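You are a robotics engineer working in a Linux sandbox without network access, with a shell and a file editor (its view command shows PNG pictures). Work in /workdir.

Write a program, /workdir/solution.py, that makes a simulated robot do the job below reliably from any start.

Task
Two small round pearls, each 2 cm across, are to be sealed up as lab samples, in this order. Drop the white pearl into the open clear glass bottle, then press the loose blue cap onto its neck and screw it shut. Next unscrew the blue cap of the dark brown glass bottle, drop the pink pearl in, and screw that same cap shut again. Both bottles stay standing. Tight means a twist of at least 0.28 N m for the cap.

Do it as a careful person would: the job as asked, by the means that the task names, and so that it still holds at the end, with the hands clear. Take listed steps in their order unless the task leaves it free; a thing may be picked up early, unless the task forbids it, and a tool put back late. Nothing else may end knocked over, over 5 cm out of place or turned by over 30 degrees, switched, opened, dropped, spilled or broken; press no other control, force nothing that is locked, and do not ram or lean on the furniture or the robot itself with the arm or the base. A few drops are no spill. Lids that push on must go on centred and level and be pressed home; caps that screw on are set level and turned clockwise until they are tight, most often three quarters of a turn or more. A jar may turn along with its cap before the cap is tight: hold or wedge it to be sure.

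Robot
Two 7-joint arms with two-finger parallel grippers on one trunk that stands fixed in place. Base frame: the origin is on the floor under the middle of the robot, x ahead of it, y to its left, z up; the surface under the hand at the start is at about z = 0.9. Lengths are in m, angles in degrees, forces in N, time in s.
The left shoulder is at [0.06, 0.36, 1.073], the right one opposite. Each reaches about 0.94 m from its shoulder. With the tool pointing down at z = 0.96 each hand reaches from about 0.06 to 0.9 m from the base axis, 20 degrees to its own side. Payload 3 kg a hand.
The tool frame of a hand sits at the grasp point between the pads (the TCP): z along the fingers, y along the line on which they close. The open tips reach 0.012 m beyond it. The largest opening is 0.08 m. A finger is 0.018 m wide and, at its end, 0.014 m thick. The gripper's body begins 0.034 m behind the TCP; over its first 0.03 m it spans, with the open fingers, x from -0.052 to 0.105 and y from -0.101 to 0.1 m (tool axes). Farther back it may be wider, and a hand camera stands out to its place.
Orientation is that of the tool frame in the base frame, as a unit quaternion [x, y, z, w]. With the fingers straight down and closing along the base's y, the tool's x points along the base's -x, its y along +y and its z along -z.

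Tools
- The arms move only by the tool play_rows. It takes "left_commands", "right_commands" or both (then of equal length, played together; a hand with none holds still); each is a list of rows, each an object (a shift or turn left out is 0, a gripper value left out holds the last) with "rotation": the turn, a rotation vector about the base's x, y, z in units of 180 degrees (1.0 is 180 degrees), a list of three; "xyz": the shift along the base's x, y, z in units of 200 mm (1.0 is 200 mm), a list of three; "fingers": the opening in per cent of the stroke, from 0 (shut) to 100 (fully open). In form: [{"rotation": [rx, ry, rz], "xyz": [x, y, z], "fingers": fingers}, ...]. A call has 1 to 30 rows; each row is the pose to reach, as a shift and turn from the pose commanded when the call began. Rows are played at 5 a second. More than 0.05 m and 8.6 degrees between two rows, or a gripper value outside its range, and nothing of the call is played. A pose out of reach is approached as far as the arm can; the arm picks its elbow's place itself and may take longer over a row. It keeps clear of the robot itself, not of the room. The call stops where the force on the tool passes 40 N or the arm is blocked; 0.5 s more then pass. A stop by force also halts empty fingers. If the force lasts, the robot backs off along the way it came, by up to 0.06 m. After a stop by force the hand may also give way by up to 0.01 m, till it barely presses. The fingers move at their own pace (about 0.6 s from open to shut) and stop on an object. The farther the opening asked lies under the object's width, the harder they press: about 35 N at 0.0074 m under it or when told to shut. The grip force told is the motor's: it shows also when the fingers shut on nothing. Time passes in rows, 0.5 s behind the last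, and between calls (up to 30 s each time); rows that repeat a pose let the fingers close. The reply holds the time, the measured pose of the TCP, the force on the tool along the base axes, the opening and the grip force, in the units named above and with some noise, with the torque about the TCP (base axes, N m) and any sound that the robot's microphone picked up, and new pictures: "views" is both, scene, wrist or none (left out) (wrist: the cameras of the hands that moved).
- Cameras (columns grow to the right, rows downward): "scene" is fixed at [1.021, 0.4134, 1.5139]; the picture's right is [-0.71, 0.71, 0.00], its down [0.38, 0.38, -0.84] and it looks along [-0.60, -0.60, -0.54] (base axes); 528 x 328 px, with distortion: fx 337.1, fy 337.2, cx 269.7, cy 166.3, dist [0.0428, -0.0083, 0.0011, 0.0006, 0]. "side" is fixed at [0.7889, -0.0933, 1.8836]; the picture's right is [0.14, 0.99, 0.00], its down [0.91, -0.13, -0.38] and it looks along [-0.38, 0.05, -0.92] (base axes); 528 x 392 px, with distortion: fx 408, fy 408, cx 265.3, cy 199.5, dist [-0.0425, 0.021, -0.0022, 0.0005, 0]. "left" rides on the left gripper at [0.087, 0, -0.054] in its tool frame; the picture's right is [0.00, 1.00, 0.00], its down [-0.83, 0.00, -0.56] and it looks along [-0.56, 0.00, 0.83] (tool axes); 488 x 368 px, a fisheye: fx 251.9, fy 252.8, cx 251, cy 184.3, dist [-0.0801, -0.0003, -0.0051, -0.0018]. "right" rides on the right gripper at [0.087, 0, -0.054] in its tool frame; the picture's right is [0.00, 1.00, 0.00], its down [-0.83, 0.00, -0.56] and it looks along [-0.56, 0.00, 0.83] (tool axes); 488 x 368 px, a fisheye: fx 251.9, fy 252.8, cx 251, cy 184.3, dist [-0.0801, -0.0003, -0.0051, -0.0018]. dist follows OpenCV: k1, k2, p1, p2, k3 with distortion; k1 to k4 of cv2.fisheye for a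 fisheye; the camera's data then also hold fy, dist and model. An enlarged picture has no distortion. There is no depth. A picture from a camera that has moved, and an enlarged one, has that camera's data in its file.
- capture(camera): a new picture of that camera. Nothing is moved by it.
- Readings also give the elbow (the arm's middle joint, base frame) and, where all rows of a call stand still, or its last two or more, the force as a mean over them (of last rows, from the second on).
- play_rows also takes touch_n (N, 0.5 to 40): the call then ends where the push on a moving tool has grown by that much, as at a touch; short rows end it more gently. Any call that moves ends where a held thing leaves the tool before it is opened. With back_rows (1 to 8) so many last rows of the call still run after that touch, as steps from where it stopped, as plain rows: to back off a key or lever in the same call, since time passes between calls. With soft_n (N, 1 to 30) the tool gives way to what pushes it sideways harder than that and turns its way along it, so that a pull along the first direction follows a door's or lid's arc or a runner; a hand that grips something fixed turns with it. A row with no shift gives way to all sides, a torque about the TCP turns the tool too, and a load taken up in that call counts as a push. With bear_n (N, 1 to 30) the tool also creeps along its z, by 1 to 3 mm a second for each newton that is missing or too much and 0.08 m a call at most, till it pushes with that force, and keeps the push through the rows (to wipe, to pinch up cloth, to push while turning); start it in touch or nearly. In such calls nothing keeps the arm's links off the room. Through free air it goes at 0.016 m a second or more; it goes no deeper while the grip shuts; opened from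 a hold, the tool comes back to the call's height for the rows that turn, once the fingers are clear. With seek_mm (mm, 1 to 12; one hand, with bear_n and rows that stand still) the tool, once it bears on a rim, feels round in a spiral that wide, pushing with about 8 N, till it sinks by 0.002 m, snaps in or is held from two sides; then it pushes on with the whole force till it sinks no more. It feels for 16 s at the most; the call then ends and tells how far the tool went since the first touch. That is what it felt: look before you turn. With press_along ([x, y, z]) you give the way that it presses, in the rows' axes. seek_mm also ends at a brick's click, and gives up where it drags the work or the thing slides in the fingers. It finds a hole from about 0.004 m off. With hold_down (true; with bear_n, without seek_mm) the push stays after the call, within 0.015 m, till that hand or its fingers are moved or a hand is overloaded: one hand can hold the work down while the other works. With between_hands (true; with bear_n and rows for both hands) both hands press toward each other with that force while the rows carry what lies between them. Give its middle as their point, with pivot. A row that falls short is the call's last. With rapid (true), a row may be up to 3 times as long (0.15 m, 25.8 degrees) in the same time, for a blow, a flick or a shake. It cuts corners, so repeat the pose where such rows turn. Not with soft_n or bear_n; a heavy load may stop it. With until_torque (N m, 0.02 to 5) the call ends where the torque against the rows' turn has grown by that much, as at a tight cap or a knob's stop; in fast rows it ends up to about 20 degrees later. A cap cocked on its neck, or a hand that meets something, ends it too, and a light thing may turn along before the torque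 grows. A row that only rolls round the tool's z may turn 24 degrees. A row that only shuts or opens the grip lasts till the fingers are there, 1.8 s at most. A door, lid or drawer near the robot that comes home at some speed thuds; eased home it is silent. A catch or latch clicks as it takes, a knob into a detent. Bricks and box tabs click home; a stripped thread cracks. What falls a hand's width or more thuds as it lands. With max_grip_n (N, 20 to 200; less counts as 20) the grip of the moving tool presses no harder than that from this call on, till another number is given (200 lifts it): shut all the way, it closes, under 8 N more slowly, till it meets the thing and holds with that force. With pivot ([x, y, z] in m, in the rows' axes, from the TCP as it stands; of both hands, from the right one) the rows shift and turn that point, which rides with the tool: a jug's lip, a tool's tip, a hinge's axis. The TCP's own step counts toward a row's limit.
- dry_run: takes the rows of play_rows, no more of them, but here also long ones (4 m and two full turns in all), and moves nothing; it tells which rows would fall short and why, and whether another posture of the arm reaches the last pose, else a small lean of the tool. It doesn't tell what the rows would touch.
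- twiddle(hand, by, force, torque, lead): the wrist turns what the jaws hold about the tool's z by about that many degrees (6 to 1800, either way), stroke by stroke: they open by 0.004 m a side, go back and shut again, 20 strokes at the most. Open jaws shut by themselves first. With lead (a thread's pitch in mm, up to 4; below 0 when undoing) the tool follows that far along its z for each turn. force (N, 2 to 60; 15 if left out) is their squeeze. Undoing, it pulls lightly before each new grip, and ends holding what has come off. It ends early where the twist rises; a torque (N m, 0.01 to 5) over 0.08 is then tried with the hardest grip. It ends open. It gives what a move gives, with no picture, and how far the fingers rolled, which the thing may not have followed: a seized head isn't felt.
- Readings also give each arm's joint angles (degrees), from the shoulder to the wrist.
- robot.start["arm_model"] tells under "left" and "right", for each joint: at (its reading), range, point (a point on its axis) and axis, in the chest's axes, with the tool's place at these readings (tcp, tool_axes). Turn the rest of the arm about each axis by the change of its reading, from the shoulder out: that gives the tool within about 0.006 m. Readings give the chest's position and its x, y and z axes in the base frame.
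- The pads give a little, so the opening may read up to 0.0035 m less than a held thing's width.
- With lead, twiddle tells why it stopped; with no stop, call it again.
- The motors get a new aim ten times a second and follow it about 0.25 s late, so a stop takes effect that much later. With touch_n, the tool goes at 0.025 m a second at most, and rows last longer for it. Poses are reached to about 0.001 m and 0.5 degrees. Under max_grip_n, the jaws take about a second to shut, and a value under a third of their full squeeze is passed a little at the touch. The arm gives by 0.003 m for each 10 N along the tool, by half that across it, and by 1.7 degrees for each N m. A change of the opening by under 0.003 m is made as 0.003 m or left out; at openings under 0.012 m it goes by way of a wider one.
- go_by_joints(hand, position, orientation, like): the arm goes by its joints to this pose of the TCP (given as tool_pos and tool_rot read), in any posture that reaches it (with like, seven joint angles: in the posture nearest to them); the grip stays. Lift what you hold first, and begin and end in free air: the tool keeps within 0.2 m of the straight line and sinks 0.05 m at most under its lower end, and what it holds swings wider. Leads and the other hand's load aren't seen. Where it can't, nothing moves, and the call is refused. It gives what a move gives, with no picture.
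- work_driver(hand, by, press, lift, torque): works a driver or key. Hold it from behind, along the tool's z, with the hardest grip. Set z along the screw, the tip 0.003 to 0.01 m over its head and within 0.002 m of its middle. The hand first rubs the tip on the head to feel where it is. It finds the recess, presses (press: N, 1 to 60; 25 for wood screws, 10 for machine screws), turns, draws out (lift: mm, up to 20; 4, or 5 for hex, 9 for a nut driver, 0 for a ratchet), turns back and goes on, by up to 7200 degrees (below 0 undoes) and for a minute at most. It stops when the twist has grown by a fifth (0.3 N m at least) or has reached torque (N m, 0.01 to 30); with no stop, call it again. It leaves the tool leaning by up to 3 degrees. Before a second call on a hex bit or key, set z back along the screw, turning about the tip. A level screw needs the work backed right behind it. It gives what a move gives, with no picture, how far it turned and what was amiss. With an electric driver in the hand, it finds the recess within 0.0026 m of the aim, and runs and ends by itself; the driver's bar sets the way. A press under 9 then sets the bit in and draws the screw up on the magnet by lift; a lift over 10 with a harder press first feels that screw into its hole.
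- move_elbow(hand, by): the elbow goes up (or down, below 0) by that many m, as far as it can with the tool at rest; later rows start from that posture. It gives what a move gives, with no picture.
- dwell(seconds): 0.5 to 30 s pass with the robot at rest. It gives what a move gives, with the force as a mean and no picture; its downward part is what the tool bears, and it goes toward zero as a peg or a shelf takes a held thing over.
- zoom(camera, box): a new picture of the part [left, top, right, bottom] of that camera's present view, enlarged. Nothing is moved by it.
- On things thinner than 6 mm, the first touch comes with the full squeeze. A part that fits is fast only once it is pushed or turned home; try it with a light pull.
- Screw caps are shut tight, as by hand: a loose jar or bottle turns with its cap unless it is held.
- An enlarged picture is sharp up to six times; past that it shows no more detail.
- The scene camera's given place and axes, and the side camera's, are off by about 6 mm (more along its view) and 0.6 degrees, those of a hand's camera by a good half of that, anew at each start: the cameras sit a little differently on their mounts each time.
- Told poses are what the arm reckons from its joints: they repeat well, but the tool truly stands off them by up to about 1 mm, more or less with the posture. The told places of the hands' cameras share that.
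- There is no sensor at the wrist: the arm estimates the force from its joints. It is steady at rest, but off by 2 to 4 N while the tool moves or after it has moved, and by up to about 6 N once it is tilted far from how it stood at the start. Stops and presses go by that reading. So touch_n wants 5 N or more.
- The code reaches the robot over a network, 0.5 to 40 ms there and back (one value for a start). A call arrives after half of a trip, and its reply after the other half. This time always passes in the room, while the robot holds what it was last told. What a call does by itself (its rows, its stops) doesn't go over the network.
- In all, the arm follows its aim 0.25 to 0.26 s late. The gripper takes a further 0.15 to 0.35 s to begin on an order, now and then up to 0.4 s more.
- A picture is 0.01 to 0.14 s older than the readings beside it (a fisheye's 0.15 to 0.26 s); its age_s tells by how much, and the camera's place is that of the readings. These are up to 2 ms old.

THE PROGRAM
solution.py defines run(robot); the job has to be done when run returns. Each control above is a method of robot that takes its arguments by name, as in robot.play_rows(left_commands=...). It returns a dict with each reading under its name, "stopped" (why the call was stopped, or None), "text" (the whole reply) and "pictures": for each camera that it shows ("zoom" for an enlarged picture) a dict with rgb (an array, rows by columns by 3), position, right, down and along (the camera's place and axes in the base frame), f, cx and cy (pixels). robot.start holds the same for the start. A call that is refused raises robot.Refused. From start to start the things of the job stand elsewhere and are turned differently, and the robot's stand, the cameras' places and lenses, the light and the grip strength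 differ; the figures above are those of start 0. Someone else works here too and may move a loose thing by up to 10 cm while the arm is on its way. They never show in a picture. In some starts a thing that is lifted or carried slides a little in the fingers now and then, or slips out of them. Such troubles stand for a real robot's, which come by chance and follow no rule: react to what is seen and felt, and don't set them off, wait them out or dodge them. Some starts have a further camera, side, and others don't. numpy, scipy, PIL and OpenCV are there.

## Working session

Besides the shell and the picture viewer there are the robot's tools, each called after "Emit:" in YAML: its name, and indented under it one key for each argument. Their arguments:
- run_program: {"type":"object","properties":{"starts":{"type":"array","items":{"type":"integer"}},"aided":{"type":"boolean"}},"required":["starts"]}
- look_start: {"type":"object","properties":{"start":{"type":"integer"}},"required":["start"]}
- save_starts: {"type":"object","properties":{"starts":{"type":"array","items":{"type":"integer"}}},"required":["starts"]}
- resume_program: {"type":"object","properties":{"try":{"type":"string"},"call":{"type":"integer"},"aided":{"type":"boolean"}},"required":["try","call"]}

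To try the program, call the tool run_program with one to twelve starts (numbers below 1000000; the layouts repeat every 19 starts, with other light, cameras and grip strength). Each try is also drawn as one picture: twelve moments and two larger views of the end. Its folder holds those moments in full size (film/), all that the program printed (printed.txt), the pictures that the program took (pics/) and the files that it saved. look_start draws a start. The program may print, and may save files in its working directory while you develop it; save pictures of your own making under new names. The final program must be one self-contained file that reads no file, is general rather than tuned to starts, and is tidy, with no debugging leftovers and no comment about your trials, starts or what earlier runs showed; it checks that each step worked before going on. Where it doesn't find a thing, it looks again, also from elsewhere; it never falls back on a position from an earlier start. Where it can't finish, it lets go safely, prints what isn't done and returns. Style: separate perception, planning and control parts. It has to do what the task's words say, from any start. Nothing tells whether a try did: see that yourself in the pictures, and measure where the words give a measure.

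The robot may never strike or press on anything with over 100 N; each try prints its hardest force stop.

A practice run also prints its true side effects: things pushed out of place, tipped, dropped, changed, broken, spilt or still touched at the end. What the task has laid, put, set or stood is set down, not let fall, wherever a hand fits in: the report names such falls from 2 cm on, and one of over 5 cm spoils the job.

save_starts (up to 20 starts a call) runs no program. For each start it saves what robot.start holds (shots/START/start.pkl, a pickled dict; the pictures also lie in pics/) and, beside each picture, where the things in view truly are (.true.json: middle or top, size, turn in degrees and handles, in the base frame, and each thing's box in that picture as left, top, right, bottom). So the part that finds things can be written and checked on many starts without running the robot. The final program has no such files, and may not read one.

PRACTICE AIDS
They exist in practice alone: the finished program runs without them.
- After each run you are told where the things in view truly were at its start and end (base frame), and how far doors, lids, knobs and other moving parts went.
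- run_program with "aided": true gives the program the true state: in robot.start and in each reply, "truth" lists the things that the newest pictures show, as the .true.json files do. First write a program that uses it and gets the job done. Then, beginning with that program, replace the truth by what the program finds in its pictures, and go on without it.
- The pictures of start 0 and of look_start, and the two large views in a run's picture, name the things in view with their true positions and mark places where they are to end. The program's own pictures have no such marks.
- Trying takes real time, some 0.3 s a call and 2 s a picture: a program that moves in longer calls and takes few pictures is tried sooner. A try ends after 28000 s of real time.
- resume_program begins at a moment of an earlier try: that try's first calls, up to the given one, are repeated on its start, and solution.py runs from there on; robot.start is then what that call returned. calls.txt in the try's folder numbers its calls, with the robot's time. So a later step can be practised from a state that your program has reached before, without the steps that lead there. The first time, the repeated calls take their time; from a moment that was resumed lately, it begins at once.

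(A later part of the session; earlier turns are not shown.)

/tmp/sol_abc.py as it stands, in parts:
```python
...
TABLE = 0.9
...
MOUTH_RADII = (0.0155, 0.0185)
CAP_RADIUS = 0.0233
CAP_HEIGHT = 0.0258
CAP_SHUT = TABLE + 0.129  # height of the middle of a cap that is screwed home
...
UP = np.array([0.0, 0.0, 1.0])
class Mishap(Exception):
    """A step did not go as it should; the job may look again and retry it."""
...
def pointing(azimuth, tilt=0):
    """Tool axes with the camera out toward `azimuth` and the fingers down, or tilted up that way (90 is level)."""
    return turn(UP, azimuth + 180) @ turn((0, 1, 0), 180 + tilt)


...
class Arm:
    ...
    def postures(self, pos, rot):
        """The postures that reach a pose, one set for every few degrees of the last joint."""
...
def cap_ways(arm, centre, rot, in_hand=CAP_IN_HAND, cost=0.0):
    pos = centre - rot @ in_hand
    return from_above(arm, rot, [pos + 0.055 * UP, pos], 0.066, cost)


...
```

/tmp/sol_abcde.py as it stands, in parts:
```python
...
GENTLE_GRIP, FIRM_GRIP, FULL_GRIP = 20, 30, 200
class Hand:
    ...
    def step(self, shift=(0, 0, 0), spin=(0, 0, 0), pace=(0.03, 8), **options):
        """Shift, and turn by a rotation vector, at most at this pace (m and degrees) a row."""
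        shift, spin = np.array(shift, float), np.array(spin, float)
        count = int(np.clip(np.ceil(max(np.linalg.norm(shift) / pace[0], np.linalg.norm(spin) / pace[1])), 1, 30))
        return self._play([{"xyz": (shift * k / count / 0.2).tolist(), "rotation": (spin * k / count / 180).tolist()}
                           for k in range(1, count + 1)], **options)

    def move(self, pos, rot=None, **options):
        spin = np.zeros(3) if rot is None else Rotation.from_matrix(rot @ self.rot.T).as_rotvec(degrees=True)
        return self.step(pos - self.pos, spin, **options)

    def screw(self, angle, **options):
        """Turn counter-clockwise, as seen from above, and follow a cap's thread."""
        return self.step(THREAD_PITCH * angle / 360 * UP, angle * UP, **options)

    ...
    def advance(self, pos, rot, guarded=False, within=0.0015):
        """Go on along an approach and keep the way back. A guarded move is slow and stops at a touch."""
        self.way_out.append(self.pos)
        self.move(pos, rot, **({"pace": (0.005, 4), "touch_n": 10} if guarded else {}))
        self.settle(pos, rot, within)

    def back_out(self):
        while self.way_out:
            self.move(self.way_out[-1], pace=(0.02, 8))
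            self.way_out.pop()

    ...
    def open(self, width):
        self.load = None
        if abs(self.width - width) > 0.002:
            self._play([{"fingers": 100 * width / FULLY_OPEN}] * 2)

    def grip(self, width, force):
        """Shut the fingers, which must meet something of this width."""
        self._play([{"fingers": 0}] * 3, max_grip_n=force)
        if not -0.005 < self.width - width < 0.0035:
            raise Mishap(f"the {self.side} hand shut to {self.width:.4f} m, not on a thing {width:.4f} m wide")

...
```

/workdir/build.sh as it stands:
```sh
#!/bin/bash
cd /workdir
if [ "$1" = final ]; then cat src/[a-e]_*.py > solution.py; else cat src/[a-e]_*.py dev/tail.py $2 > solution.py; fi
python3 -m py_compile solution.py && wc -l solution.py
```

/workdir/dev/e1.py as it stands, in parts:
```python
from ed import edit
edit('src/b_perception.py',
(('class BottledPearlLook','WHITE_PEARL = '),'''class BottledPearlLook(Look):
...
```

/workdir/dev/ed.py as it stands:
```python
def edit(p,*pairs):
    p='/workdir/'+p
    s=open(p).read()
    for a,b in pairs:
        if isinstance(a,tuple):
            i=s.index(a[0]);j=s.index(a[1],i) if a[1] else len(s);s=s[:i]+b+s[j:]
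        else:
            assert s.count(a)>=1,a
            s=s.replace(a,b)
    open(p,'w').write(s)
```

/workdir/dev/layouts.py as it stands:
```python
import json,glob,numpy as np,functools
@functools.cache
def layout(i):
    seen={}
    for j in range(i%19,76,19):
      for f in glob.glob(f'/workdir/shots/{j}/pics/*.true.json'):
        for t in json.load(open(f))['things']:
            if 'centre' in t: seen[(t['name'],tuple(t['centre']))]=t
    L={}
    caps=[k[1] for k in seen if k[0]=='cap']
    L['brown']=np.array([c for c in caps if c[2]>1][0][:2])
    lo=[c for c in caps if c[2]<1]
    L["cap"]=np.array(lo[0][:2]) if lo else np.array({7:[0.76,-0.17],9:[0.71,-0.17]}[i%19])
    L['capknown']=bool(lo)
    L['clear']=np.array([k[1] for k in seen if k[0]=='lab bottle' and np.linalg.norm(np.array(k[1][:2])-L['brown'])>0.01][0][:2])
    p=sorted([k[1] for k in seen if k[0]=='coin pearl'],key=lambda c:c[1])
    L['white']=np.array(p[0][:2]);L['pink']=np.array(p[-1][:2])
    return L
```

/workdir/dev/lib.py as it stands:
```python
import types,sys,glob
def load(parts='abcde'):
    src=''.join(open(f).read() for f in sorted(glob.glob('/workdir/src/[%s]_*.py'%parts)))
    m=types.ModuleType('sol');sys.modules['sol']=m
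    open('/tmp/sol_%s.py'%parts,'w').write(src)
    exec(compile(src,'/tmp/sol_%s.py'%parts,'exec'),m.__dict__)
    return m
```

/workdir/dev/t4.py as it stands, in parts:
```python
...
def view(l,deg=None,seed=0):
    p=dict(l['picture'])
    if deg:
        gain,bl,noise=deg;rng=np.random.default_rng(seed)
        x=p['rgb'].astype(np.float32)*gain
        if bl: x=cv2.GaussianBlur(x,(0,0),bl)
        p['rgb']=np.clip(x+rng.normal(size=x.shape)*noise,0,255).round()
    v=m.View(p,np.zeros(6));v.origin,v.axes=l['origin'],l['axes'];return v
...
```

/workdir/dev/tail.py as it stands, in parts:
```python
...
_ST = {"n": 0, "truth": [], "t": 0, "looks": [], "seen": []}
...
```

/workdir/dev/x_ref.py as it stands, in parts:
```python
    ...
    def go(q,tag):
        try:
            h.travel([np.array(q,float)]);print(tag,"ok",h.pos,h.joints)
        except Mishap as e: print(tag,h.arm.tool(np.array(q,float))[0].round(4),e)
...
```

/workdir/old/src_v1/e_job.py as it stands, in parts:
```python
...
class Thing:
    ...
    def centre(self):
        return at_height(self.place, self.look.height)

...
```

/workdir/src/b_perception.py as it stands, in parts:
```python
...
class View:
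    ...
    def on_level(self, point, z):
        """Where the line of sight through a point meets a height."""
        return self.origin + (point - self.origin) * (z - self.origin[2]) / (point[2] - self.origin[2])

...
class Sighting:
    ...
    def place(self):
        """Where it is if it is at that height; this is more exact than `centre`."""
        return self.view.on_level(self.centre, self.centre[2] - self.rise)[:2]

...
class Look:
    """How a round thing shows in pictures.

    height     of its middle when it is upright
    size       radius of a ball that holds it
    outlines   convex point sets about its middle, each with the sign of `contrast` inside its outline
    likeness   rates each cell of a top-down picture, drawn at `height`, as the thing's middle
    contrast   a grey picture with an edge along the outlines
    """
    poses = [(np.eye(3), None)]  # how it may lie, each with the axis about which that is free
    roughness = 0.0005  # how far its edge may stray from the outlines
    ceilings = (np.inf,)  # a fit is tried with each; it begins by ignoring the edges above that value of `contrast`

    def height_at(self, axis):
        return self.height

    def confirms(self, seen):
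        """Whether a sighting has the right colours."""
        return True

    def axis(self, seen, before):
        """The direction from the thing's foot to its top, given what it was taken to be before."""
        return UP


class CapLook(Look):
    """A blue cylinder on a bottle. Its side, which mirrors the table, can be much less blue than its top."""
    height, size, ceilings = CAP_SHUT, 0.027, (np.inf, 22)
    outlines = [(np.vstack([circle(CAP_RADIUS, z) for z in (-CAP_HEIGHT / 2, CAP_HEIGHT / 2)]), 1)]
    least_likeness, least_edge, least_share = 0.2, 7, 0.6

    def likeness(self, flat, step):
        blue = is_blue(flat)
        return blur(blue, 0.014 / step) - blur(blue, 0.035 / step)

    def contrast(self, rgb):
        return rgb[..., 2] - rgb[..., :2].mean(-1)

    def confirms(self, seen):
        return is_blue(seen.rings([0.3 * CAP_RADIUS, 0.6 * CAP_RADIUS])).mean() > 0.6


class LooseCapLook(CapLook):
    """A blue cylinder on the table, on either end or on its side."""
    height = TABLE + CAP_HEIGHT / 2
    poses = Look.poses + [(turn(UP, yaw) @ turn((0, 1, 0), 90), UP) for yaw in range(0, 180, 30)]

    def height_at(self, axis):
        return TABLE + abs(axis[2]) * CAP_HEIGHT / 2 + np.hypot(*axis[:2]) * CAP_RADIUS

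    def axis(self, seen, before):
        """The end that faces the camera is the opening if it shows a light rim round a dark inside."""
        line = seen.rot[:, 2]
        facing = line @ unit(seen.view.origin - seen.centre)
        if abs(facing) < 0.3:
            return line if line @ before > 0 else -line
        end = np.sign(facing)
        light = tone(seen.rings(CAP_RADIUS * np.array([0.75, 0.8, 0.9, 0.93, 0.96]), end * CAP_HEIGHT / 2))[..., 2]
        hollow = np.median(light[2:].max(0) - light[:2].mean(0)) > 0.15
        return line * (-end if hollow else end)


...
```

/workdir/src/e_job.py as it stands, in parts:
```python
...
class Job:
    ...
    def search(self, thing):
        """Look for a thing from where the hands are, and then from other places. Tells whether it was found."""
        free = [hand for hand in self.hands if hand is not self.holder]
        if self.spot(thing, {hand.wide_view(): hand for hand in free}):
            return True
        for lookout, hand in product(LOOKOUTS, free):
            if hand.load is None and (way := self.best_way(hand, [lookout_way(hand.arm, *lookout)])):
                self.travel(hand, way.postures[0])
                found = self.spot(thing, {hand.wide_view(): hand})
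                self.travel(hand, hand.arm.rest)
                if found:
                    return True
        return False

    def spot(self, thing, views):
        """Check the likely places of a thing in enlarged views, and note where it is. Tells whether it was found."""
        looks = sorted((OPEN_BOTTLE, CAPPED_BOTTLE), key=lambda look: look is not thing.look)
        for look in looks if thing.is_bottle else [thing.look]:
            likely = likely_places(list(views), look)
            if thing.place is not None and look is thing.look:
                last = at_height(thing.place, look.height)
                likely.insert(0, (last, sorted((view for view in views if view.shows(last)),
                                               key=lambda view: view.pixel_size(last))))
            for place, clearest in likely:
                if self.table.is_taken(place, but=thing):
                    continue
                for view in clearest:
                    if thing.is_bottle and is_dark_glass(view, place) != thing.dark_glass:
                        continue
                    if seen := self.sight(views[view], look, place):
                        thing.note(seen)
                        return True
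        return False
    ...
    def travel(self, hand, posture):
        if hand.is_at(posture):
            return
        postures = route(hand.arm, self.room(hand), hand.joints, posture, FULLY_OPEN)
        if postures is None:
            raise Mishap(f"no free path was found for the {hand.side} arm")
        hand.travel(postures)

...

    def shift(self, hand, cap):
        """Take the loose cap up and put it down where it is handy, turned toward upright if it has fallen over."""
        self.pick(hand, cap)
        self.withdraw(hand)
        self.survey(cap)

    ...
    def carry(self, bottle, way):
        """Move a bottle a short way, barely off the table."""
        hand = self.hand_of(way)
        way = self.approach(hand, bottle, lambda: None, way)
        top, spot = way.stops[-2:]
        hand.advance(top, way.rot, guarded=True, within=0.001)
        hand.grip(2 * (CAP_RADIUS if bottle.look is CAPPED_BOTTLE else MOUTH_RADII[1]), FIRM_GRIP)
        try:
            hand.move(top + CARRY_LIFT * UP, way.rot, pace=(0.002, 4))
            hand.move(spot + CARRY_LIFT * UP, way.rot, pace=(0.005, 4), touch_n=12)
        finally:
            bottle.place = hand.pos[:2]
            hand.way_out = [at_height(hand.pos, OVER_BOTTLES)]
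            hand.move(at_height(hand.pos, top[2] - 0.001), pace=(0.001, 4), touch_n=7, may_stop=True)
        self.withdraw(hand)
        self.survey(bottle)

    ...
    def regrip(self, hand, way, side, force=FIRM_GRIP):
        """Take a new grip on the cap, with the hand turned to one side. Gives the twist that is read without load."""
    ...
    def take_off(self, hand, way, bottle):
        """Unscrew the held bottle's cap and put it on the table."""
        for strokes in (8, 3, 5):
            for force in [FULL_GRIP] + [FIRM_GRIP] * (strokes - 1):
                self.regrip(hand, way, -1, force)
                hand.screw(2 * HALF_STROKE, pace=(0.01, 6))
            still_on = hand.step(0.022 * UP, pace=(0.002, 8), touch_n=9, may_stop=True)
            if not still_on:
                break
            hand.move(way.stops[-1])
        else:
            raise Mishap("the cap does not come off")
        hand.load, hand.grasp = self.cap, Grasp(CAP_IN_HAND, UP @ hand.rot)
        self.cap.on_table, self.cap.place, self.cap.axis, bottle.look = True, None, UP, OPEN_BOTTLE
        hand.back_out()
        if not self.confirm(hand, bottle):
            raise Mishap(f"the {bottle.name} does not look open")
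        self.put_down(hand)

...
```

```bash
cd /workdir && grep -v '\] pl\|\] go' runs/020_start37/log.txt | sed -n '36,400p' | grep -v regrip | cut -c1-190
```

```text
[59 58s] see white exp [ 0.7212 -0.2682] range 0.59 [ 0.7207 -0.2709] dz 3.1 sh 1.00  true [0.719, -0.27, 0.906] tilt 0 ERR [ 1.7 -0.9]
[60 58s] see pink exp [0.7997 0.4809] range 0.63 [0.8006 0.4833] dz 4.5 sh 1.00  true [0.8, 0.485, 0.906] tilt 0 ERR [ 0.6 -1.7]
[60 58s] >> pick right white pearl
[60 58s] >> approach right white pearl
[64 70s] see white exp [ 0.7207 -0.2709] range 0.28 [ 0.7193 -0.2708] dz 3.9 sh 1.00  true [0.719, -0.27, 0.906] tilt 0 ERR [ 0.3 -0.8]
[67 73s] see white exp [ 0.7193 -0.2708] range 0.13 [ 0.7196 -0.2709] dz 2.7 sh 1.00  true [0.719, -0.27, 0.906] tilt 0 ERR [ 0.6 -0.9]
[67 73s] << approach cost 4.8 az -75 tilt -0
[71 80s] PRINT Trying to drop the white pearl into the clear bottle: the right hand was stopped: stopped in row 5 (right hand): the held thing left the tool; the commanded pose is now the me
[71 80s] >> let_go
[72 81s] PRINT While letting go: the white pearl slipped out of the right hand.
[76 88s] >> drop white pearl clear bottle
[76 88s] >> survey clear bottle
[80 89s] see mouth exp [ 0.7461 -0.0343] range 0.61 [ 0.7456 -0.0345] dz -0.9 sh 0.92  true [0.742, -0.034, 0.968] tilt 0 ERR [ 3.6 -0.5]
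[81 89s] see capped exp [0.6382 0.0745] range 0.53 [0.638  0.0744] dz 0.2 sh 1.00   
[82 89s] see cap exp [ 0.7121 -0.2208] range 0.59 [ 0.7118 -0.2209] dz -1.1 sh 0.99 axis [0. 0. 1.]  
[83 89s] see white exp [ 0.906 -0.19 ] range 0.91 NONE   
[84 89s] see white exp [ 0.906 -0.19 ] range 0.72 NONE   
[85 89s] see white exp [ 0.718 -0.276] range 0.58 [ 0.72   -0.2728] dz 2.6 sh 1.00  true [0.719, -0.272, 0.906] tilt 0 ERR [ 1.  -0.8]
[86 89s] see pink exp [0.8006 0.4833] range 0.63 [0.8007 0.4833] dz 3.8 sh 1.00  true [0.8, 0.485, 0.906] tilt 0 ERR [ 0.7 -1.7]
[86 89s] >> pick right white pearl
[86 89s] >> approach right white pearl
[90 103s] see white exp [ 0.72   -0.2728] range 0.28 [ 0.719  -0.2714] dz 4.3 sh 1.00  true [0.719, -0.272, 0.906] tilt 0 ERR [-0.   0.6]
[93 106s] see white exp [ 0.719  -0.2714] range 0.13 [ 0.7188 -0.2713] dz 3.4 sh 1.00  true [0.719, -0.272, 0.906] tilt 0 ERR [-0.2  0.7]
[93 106s] << approach cost 4.7 az 105 tilt -0
[97 114s] >> approach right clear bottle
[100 118s] see mouth exp [ 0.7456 -0.0345] range 0.18 [ 0.7433 -0.0342] dz -0.2 sh 0.93  true [0.742, -0.034, 0.968] tilt 0 ERR [ 1.3 -0.2]
[103 120s] see mouth exp [ 0.7433 -0.0342] range 0.12 [ 0.7433 -0.0337] dz 0.1 sh 0.73  true [0.742, -0.034, 0.968] tilt 0 ERR [1.3 0.3]
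[104 120s] << approach cost 1.8 az 30 tilt -0
[108 125s] >> peek right clear bottle
[111 130s] see inside exp [ 0.7433 -0.0337] range 0.26 [ 0.7423 -0.0354] dz -13.0 sh 0.83  true [0.742, -0.034, 0.911] tilt 0 ERR [ 0.3 -1.4]
[111 130s] >> let_go
[113 136s] >> close clear bottle
[113 136s] >> survey clear bottle
[117 137s] see mouth exp [ 0.7433 -0.0337] range 0.61 [ 0.7458 -0.035 ] dz -0.7 sh 0.92  true [0.742, -0.034, 0.968] tilt 0 ERR [ 3.8 -1. ]
[118 137s] see capped exp [0.638  0.0744] range 0.53 [0.638  0.0744] dz 0.1 sh 1.00   
[119 137s] see cap exp [ 0.7118 -0.2209] range 0.59 [ 0.7121 -0.2213] dz -1.0 sh 0.97 axis [0. 0. 1.]  
[120 137s] see pink exp [0.8007 0.4833] range 0.63 [0.8008 0.4835] dz 5.1 sh 1.00  true [0.8, 0.485, 0.906] tilt 0 ERR [ 0.8 -1.5]
[120 137s] >> stand_up cap
[120 137s] >> hold clear bottle
[120 137s] >> pick right cap
[120 137s] >> approach right cap
[124 164s] see cap exp [ 0.7121 -0.2213] range 0.27 [ 0.7105 -0.2201] dz 1.7 sh 0.99 axis [0. 0. 1.] true [0.71, -0.22, 0.913] tilt 0 ERR [ 0.5 -0.1]
[127 167s] see cap exp [ 0.7105 -0.2201] range 0.14 [ 0.7109 -0.2201] dz 0.5 sh 0.99 axis [0. 0. 1.] true [0.71, -0.22, 0.913] tilt 0 ERR [ 0.9 -0.1]
[127 167s] << approach cost 2.0 az 15 tilt -0
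[131 176s] >> put_down right
[133 177s] inhand True [ 0.4 -0.2  4. ] tilt -0.6 true [ 0.9 -0.3  4.7] tilt 0
[142 208s] >> survey cap
[146 209s] see mouth exp [ 0.7458 -0.035 ] range 0.61 [ 0.7458 -0.0348] dz -0.3 sh 0.92  true [0.742, -0.034, 0.968] tilt 0 ERR [ 3.8 -0.8]
[147 209s] see capped exp [0.638  0.0744] range 0.53 [0.638  0.0743] dz 0.1 sh 1.00   
[148 209s] see cap exp [ 0.66 -0.26] range 0.55 [ 0.6609 -0.2605] dz -0.4 sh 1.00 axis [0. 0. 1.]  
[149 209s] see pink exp [0.8008 0.4835] range 0.63 [0.8008 0.4833] dz 6.4 sh 1.00  true [0.8, 0.485, 0.906] tilt 0 ERR [ 0.8 -1.7]
[149 209s] >> approach left clear bottle
[153 221s] see mouth exp [ 0.7458 -0.0348] range 0.21 [ 0.741  -0.0339] dz -0.4 sh 1.00  true [0.742, -0.034, 0.968] tilt 0 ERR [-1.   0.1]
[156 223s] see mouth exp [ 0.741  -0.0339] range 0.14 [ 0.7412 -0.0343] dz -0.6 sh 1.00  true [0.742, -0.034, 0.968] tilt 0 ERR [-0.8 -0.3]
[156 223s] << approach cost 16.9 az -150 tilt 86
[157 229s] >> has_moved clear bottle
[157 229s] >> search clear bottle
[159 229s] see mouth exp [ 0.7412 -0.0343] range 0.61 [ 0.7458 -0.0348] dz -0.6 sh 0.92  true [0.742, -0.034, 0.968] tilt 0 ERR [ 3.8 -0.8]
[161 233s] >> pick right cap
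[161 233s] >> approach right cap
[165 239s] see cap exp [ 0.6609 -0.2605] range 0.27 [ 0.6595 -0.2596] dz 1.7 sh 1.00 axis [0. 0. 1.] true [0.66, -0.26, 0.913] tilt 0 ERR [-0.5  0.4]
[168 242s] see cap exp [ 0.6595 -0.2596] range 0.14 [ 0.6595 -0.2598] dz 0.3 sh 0.96 axis [0. 0. 1.] true [0.66, -0.26, 0.913] tilt 0 ERR [-0.5  0.2]
[168 242s] << approach cost 2.9 az 120 tilt -0
[172 251s] >> approach right clear bottle
[176 256s] see mouth exp [ 0.7412 -0.0343] range 0.14 [ 0.7419 -0.0353] dz -1.4 sh 0.92  true [0.742, -0.034, 0.968] tilt 0 ERR [-0.1 -1.3]
[177 258s] << approach cost 6.6 az -150 tilt -0
[177 258s] >> seat right clear bottle
[179 259s] inhand True [-0.7  0.8  6.2] tilt -0.0 true [0.7 0.1 5.6] tilt 0
[184 266s] >> tighten right
[216 338s] << tighten True [('cap', [0.743, -0.034, 1.029], 111.0, 0), ('lab', [0.743, -0.034, 0.968], -138.0, 0)]
[221 343s] see capped exp [ 0.7419 -0.0353] range 0.15 [ 0.743  -0.0345] dz -1.1 sh 0.94  true [0.743, -0.034, 1.029] tilt 0 ERR [-0.  -0.5]
[221 343s] >> let_go
[230 361s] >> uncap brown bottle
[230 361s] >> survey brown bottle
[235 363s] see capped exp [ 0.7419 -0.0353] range 0.61 [ 0.7459 -0.0349] dz -2.6 sh 1.00   
[236 363s] see capped exp [0.638  0.0743] range 0.53 [0.6379 0.0746] dz 0.2 sh 1.00   
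[237 363s] see pink exp [0.8008 0.4833] range 0.63 [0.8008 0.4836] dz 4.2 sh 1.00  true [0.8, 0.485, 0.906] tilt 0 ERR [ 0.8 -1.4]
[237 363s] >> hold brown bottle
[237 363s] >> approach right brown bottle
[242 373s] see capped exp [0.6379 0.0746] range 0.22 [0.639  0.0762] dz 0.3 sh 0.83  true [0.639, 0.076, 1.029] tilt 0 ERR [0.  0.2]
[245 375s] see capped exp [0.639  0.0762] range 0.15 [0.6389 0.0756] dz -0.1 sh 0.93  true [0.639, 0.076, 1.029] tilt 0 ERR [-0.1 -0.4]
[245 375s] << approach cost 6.7 az -175 tilt 86
[246 381s] >> has_moved brown bottle
[246 381s] >> search brown bottle
[248 381s] see capped exp [0.6389 0.0756] range 0.53 [0.6378 0.0746] dz 0.5 sh 1.00  true [0.639, 0.076, 1.029] tilt 0 ERR [-1.2 -1.4]
[250 385s] >> approach left brown bottle
[254 391s] see capped exp [0.6389 0.0756] range 0.16 [0.6379 0.0756] dz 0.1 sh 1.00  true [0.639, 0.076, 1.029] tilt 0 ERR [-1.1 -0.4]
[257 393s] see capped exp [0.6379 0.0756] range 0.12 [0.6382 0.0755] dz -0.5 sh 0.94  true [0.639, 0.076, 1.029] tilt 0 ERR [-0.8 -0.5]
[257 393s] << approach cost 3.0 az -175 tilt -0
[258 395s] >> take_off left brown bottle
[292 467s] PRINT Trying to unscrew the brown bottle's cap: the left hand was stopped: stopped in row 1 (left hand): the held thing left the tool; the commanded pose is now the measured one.
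[292 467s] >> let_go
[293 468s] PRINT While letting go: the cap slipped out of the left hand.
[304 485s] >> uncap brown bottle
[304 485s] >> survey brown bottle
[309 488s] see capped exp [ 0.7459 -0.0349] range 0.61 [ 0.746  -0.0351] dz -2.6 sh 1.00   
[310 488s] see mouth exp [0.6382 0.0755] range 0.53 NONE  true [0.639, 0.076, 0.968] tilt 0 
[311 488s] see mouth exp [0.6382 0.0755] range 0.63 NONE  true [0.639, 0.076, 0.968] tilt 0 
[312 488s] see capped exp [0.64  0.072] range 0.54 [0.641  0.0699] dz 4.3 sh 1.00   
[313 488s] see cap exp [ 0.852 -0.38 ] range 0.65 NONE   
[314 488s] see cap exp [ 0.852 -0.38 ] range 1.02 NONE   
[315 488s] see cap exp [0.874 0.094] range 0.83 NONE   
[316 488s] see cap exp [0.738 0.258] range 0.87 NONE   
[317 488s] see cap exp [ 0.872 -0.2  ] range 0.90 NONE   
[318 488s] see pink exp [0.8008 0.4836] range 0.63 [0.8004 0.4837] dz 4.0 sh 1.00  true [0.8, 0.485, 0.906] tilt 0 ERR [ 0.4 -1.3]
[318 488s] >> hold brown bottle
[318 488s] >> approach left brown bottle
[323 499s] see capped exp [0.641  0.0699] range 0.22 [0.6393 0.0748] dz 4.9 sh 0.85  true [0.639, 0.076, 1.033] tilt 0 ERR [ 0.3 -1.2]
[326 501s] see capped exp [0.6393 0.0748] range 0.15 [0.64   0.0736] dz 4.4 sh 0.90  true [0.639, 0.076, 1.033] tilt 0 ERR [ 1.  -2.4]
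[326 501s] << approach cost 6.8 az 130 tilt 86
[327 506s] >> has_moved brown bottle
[327 506s] >> search brown bottle
[329 506s] see capped exp [0.64   0.0736] range 0.64 [0.6464 0.0824] dz 2.8 sh 1.00  true [0.639, 0.076, 1.033] tilt 0 ERR [7.4 6.4]
[331 510s] >> approach right brown bottle
[335 515s] see capped exp [0.64   0.0736] range 0.17 [0.6366 0.0775] dz 4.8 sh 0.96  true [0.639, 0.076, 1.033] tilt 0 ERR [-2.4  1.5]
[338 517s] see capped exp [0.6366 0.0775] range 0.13 [0.6354 0.0789] dz 4.9 sh 0.94  true [0.639, 0.076, 1.033] tilt 0 ERR [-3.6  2.9]
[338 517s] << approach cost 3.5 az 130 tilt -0
[339 519s] >> take_off right brown bottle
[380 603s] see mouth exp [0.6354 0.0789] range 0.16 [0.6337 0.08  ] dz 0.7 sh 0.82  true [0.638, 0.077, 0.969] tilt 3 ERR [-4.3  3. ]
[380 603s] >> put_down right
[381 603s] inhand True [-2.1  0.6  1.9] tilt -3.4 true [-1.4  0.4  2.4] tilt 3
[388 618s] >> let_go
[397 632s] >> drop pink pearl brown bottle
[397 632s] >> survey brown bottle
[402 634s] see capped exp [ 0.746  -0.0351] range 0.61 [ 0.7454 -0.0355] dz -3.2 sh 1.00   
[403 634s] see mouth exp [0.6337 0.08  ] range 0.52 [0.6389 0.0715] dz 2.0 sh 0.90  true [0.64, 0.073, 0.968] tilt 0 ERR [-1.1 -1.5]
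[404 634s] see cap exp [ 0.6  -0.08] range 0.60 [ 0.6025 -0.081 ] dz -1.8 sh 1.00 axis [0. 0. 1.]  
[405 634s] see pink exp [0.8004 0.4837] range 0.63 [0.8005 0.4834] dz 3.2 sh 1.00  true [0.8, 0.485, 0.906] tilt 0 ERR [ 0.5 -1.6]
[405 634s] >> pick left pink pearl
[405 634s] >> approach left pink pearl
[410 643s] see pink exp [0.8005 0.4834] range 0.28 [0.7999 0.485 ] dz 2.6 sh 1.00  true [0.8, 0.485, 0.906] tilt 0 ERR [-0.1  0. ]
[413 646s] see pink exp [0.7999 0.485 ] range 0.13 [0.8002 0.4854] dz 2.4 sh 1.00  true [0.8, 0.485, 0.906] tilt 0 ERR [0.2 0.4]
[413 646s] << approach cost 4.3 az 15 tilt -0
[417 654s] >> approach left brown bottle
[420 658s] see mouth exp [0.6389 0.0715] range 0.16 [0.6396 0.0731] dz 0.2 sh 0.96  true [0.64, 0.073, 0.968] tilt 0 ERR [-0.4  0.1]
[423 661s] see mouth exp [0.6396 0.0731] range 0.12 [0.64  0.073] dz 0.3 sh 0.78  true [0.64, 0.073, 0.968] tilt 0 ERR [-0. -0.]
[424 661s] << approach cost 0.8 az -30 tilt -0
[428 667s] >> peek left brown bottle
[431 671s] see inside exp [0.64  0.073] range 0.26 NONE  true [0.641, 0.072, 0.911] tilt 0 
[431 671s] >> search pink pearl
[438 676s] see pink exp [ 0.838 -0.192] range 0.61 NONE   
[445 684s] see pink exp [ 0.838 -0.194] range 0.54 NONE   
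[459 704s] see pink exp [0.744 0.736] range 0.69 NONE   
[464 710s] see pink exp [ 0.84  -0.192] range 0.46 NONE   
[465 712s] >> let_go
[466 714s] >> close brown bottle
[466 714s] >> survey brown bottle
[471 716s] see capped exp [ 0.7454 -0.0355] range 0.61 [ 0.7458 -0.0353] dz -3.1 sh 1.00   
[472 716s] see mouth exp [0.64  0.073] range 0.53 [0.6389 0.0719] dz 2.1 sh 0.92  true [0.64, 0.073, 0.968] tilt 0 ERR [-1.1 -1.1]
[473 716s] see cap exp [ 0.6025 -0.081 ] range 0.60 [ 0.6027 -0.0811] dz -2.0 sh 1.00 axis [0. 0. 1.]  
[473 716s] >> stand_up cap
[473 716s] >> hold brown bottle
[473 716s] >> approach left brown bottle
[478 736s] see mouth exp [0.6389 0.0719] range 0.22 [0.6393 0.0737] dz -0.3 sh 0.98  true [0.64, 0.073, 0.968] tilt 0 ERR [-0.7  0.7]
[481 738s] see mouth exp [0.6393 0.0737] range 0.15 [0.6394 0.0734] dz -0.2 sh 0.94  true [0.64, 0.073, 0.968] tilt 0 ERR [-0.6  0.4]
[481 738s] << approach cost 8.9 az 130 tilt 86
[482 743s] >> has_moved brown bottle
[482 743s] >> search brown bottle
[484 743s] see mouth exp [0.6394 0.0734] range 0.63 NONE  true [0.64, 0.073, 0.968] tilt 0 
[489 748s] see mouth exp [0.6394 0.0734] range 0.36 [0.6416 0.0729] dz -1.2 sh 0.81  true [0.64, 0.073, 0.968] tilt 0 ERR [ 1.6 -0.1]
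[493 756s] >> pick right cap
[493 756s] >> approach right cap
[497 761s] see cap exp [ 0.6027 -0.0811] range 0.27 [ 0.6   -0.081] dz 1.6 sh 0.97 axis [0. 0. 1.] true [0.6, -0.081, 0.913] tilt 0 ERR [ 0. -0.]
[500 763s] see cap exp [ 0.6   -0.081] range 0.14 [ 0.6006 -0.0808] dz 0.6 sh 0.99 axis [0. 0. 1.] true [0.6, -0.081, 0.913] tilt 0 ERR [0.6 0.2]
[500 763s] << approach cost 2.1 az 60 tilt -0
[504 772s] >> approach right brown bottle
[507 775s] see mouth exp [0.6394 0.0734] range 0.16 [0.6395 0.0731] dz 0.1 sh 0.94  true [0.64, 0.073, 0.968] tilt 0 ERR [-0.5  0.1]
[508 777s] << approach cost 3.7 az 130 tilt -0
[508 777s] >> seat right brown bottle
[510 778s] inhand True [0.5 0.2 4.6] tilt 0.5 true [ 0.6 -0.   5.4] tilt 0
[516 785s] >> tighten right
[554 864s] << tighten True [('cap', [0.64, 0.073, 1.029], 176.0, 0), ('lab', [0.64, 0.073, 0.968], 84.0, 0)]
[559 868s] see capped exp [0.6395 0.0731] range 0.17 [0.6401 0.0727] dz 0.2 sh 0.92  true [0.64, 0.073, 1.029] tilt 0 ERR [ 0.1 -0.3]
[559 868s] >> let_go
[568 884s] PRINT Both pearls are sealed in their bottles.
```

```bash
cd /workdir/dev && cat > /tmp/e2.py <<'EOF'
from ed import edit
edit('src/e_job.py',
(('''        self.travel(hand, way.postures[0])
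        hand.advance(way.stops[1], way.rot)
        hand.advance(way.stops[-1] + 0.012 * UP''','    def shift('),'''        self.travel(hand, way.postures[0])
        hand.advance(way.stops[1], way.rot)
        if thing is self.cap:
            thing.axis = hand.rot @ hand.grasp.axis
        self.release(hand, way)
        thing.place = spot
        hand.back_out()

    def release(self, hand, way):
        """Lower the load until it touches the table, and let go. If it clings to a pad, it is wiped off there."""
        thing = hand.load
        for wipe in (0, 0.01, -0.01):
            hand.advance(way.stops[-1] + 0.012 * UP, way.rot, guarded=True)
            hand.step(-0.016 * UP, pace=(0.0015, 4), touch_n=7, may_stop=True)
            hand.open(way.opening)
            if wipe:
                hand.step(wipe * hand.rot[:, 1], pace=(0.002, 4), bear_n=10, may_stop=True)
            hand.move(hand.way_out.pop(), way.rot, pace=(0.02, 8))
            hand.open(0.7 * thing.width)
            if hand.width < 0.85 * thing.width:
                return
            hand.load = thing
        raise Mishap(f"the {thing.name} clings to the {hand.side} hand")

'''),
('''            for force in [FULL_GRIP] + [FIRM_GRIP] * (strokes - 1):
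                self.regrip(hand, way, -1, force)''','''            for stroke in range(strokes):
                self.regrip(hand, way, -1, FULL_GRIP if stroke < 2 else GENTLE_GRIP)'''),
("else MOUTH_RADII[1]), FIRM_GRIP)","else MOUTH_RADII[1]), GENTLE_GRIP)"))
edit('src/b_perception.py',
('''        """Where it is if it is at that height; this is more exact than `centre`."""
        return self.view.on_level(self.centre, self.centre[2] - self.rise)[:2]''',
'''        """Where it is if it is at that height, or plainly sits loose above it; this is more exact than `centre`."""
        is_loose = self.rise > 0.6 * self.look.loose_rise and np.linalg.norm(self.centre - self.view.origin) < 0.3
        return self.view.on_level(self.centre, self.centre[2] - self.rise + is_loose * self.look.loose_rise)[:2]'''),
('''    roughness = 0.0005  #''','''    loose_rise = 0.0  # how much higher it is where it sits loose
    roughness = 0.0005  #'''),
("height, size, ceilings = CAP_SHUT, 0.027, (np.inf, 22)","height, size, loose_rise, ceilings = CAP_SHUT, 0.027, 0.0042, (np.inf, 22)"),
("    height = TABLE + CAP_HEIGHT / 2\n","    height, loose_rise = TABLE + CAP_HEIGHT / 2, 0.0\n"))
EOF
PYTHONPATH=. python3 /tmp/e2.py; cd ..; cat > dev/x_stick.py <<'EOF'
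def _main(robot):
    job=Job(robot);h=job.hands[0]
    h.grip(2*CAP_RADIUS,30)
    h.screw(70,pace=(0.01,6))
    h.step(0.022*UP,pace=(0.002,8),touch_n=9,may_stop=True)
    h.move(np.array([0.62,0.3445,1.066]));h.move(np.array([0.58,0.3445,1.116]))
    h.travel([np.array([10, 24, 6, 80, -2, 77, 30.])])
    h.load=job.cap
    way=cap_ways(h.arm,np.array([0.7195,0.1895,0.913]),pointing(195),np.array([-0.001,0,0.003]))[0]
    h.advance(way.stops[1],way.rot)
    job.release(h,way)
    h.back_out()
    print([s for s in _ST["seen"] if s[1]=="cap" and s[2][0]>0.65])
EOF
./build.sh dev dev/x_stick.py
```

```text
1766 solution.py
```

Emit:
resume_program:
  try: "020_start23"
  call: 238
  aided: true

```text
start 23: the program ran to its end; ended at 384 s after 27 calls; force stops 0; side effects: lab bottle is still touched; picture: runs/025_start23/film.png
truly, at the start (base frame, m): coin pearl middle [0.599, -0.108, 0.906], turned 122.0 degrees; lab bottle top [0.572, 0.087, 0.905], turned -51.0 degrees; lab bottle middle [0.572, 0.087, 0.968], turned -51.0 degrees; lab bottle middle [0.62, 0.343, 0.968], turned 110.0 degrees; coin pearl middle [0.873, 0.126, 0.906], turned -68.0 degrees; lab bottle top [0.62, 0.343, 0.905], turned 110.0 degrees; cap middle [0.62, 0.343, 1.029], turned 110.0 degrees; cap middle [0.71, -0.17, 0.913], turned 90.0 degrees
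truly, at the end (base frame, m): lab bottle top [0.571, 0.087, 0.905], turned -51.0 degrees; lab bottle middle [0.571, 0.087, 0.968], turned -51.0 degrees; lab bottle middle [0.62, 0.344, 0.968], turned 111.0 degrees; coin pearl middle [0.873, 0.126, 0.906], turned -68.0 degrees; cap middle [0.723, 0.177, 0.913], turned 91.0 degrees; cap middle [0.571, 0.087, 1.029], turned 107.0 degrees; flat-nose pliers moving handle middle [0.897, 0.2, 0.905], turned to 5.0 degrees (shut 0.0, open 30.0); flat-nose pliers middle [0.887, 0.228, 0.905], turned 170.0 degrees; round-nose pliers moving handle middle [0.905, 0.285, 0.905], turned to 5.0 degrees (shut 0.0, open 30.0); round-nose pliers middle [0.883, 0.31, 0.905], turned -175.0 degrees; blank pendant middle [0.92, 0.42, 0.901], turned 175.0 degrees; blank pendant middle [0.92, 0.47, 0.901], turned 176.0 degrees; bead mat middle [0.959, 0.05, 0.902], turned 90.0 degrees; blank pendant middle [0.92, 0.52, 0.901], turned -173.0 degrees; blank pendant middle [0.92, 0.57, 0.901], turned 171.0 degrees; weighing dish middle [1.049, 0.17, 0.914], turned 90.0 degrees
truly, parts that move: round-nose pliers moving handle turns from 0 (shut) to 30 (open) degrees: 5 at the start, 5 to 5 on the way, 5 at the end; flat-nose pliers moving handle turns from 0 (shut) to 30 (open) degrees: 5 at the start, 5 to 5 on the way, 5 at the end
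[(6, 'cap', [0.72, 0.185, 1.105], 1, 90.0), (7, 'cap', [0.719, 0.189, 0.968], 0, 91.0), (8, 'cap', [0.719, 0.189, 0.925], 0, 91.0), (9, 'cap', [0.72, 0.189, 0.913], 0, 91.0), (10, 'cap', [0.723, 0.179, 0.913], 1, 91.0), (11, 'cap', [0.722, 0.179, 0.965], 1, 91.0), (12, 'cap', [0.719, 0.189, 0.965], 1, 91.0), (13, 'cap', [0.719, 0.189, 0.925], 1, 91.0), (14, 'cap', [0.72, 0.189, 0.913], 1, 91.0), (15, 'cap', [0.723, 0.179, 0.913], 1, 91.0), (16, 'cap', [0.721, 0.185, 0.913], 0, 91.0), (17, 'cap', [0.721, 0.183, 0.959], 2, 91.0), (18, 'cap', [0.718, 0.193, 0.958], 2, 91.0), (19, 'cap', [0.719, 0.189, 0.926], 1, 91.0), (20, 'cap', [0.72, 0.189, 0.913], 1, 91.0), (21, 'cap', [0.722, 0.179, 0.914], 1, 91.0), (22, 'cap', [0.725, 0.172, 0.92], 20, 90.0), (23, 'cap', [0.723, 0.177, 0.913], 0, 91.0), (24, 'cap', [0.723, 0.177, 0.913], 0, 91.0), (25, 'cap', [0.723, 0.177, 0.913], 0, 91.0)]
calls 25 robot time 383.6 real 129
```

```bash
cd /workdir/dev && (timeout 560 python3 fake.py 14 16 7 > /tmp/f1.txt 2>&1 &  timeout 560 python3 fake.py 15 17 5 > /tmp/f2.txt 2>&1; wait); cat /tmp/f1.txt /tmp/f2.txt | cut -c1-400; cd ..; ./build.sh
```

```text
== 14 14  Both pearls are sealed in their bottles.
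   l:clear az50 t85 c8.2 h70 a16/37 | r:brown az-50 t85 c6.1 h63 a16/24 | put [0.69 0.28] lean 0 | r:brown az-175 t85 c9.2 h124 a16/166 t 69
== 16 16  Both pearls are sealed in their bottles.
   l:clear az115 t85 c9.0 h59 a16/125 | r:brown az-125 t85 c8.4 h8 a16/58 | put [0.6  0.22] lean 0 | l:pink  az60 t0 c6.2 | r:brown az-125 t85 c11.0 h8 a16/58 t 34
== 7 7  Both pearls are sealed in their bottles.
   l:clear az180 t85 c13.8 h3 a16/87 | r:brown az-175 t85 c7.1 h23 a16/120 | put [0.66 0.25] lean 0 | r:brown az-165 t85 c11.6 h7 a16/96 t 37
== 15 15  Both pearls are sealed in their bottles.
   l:clear az-170 t85 c8.6 h52 a16/152 | l:brown az130 t85 c7.2 h56 a16/163 | put [ 0.69 -0.02] lean 0 | l:brown az130 t85 c9.7 h56 a16/163 t 28
== 17 17  Both pearls are sealed in their bottles.
   l:clear az160 t85 c9.2 h80 a16/189 | r:brown az-100 t85 c7.0 h35 a16/108 | put [0.63 0.37] lean 0 | r:brown az-100 t85 c8.7 h35 a16/108 t 66
== 5 5  Both pearls are sealed in their bottles.
   l:clear az-175 t85 c9.0 h107 a16/212 | r:brown az-85 t85 c13.3 h2 a16/8 | put [0.63 0.16] lean 0 | r:brown az-85 t85 c15.3 h2 a16/8 t 24
1753 solution.py
```

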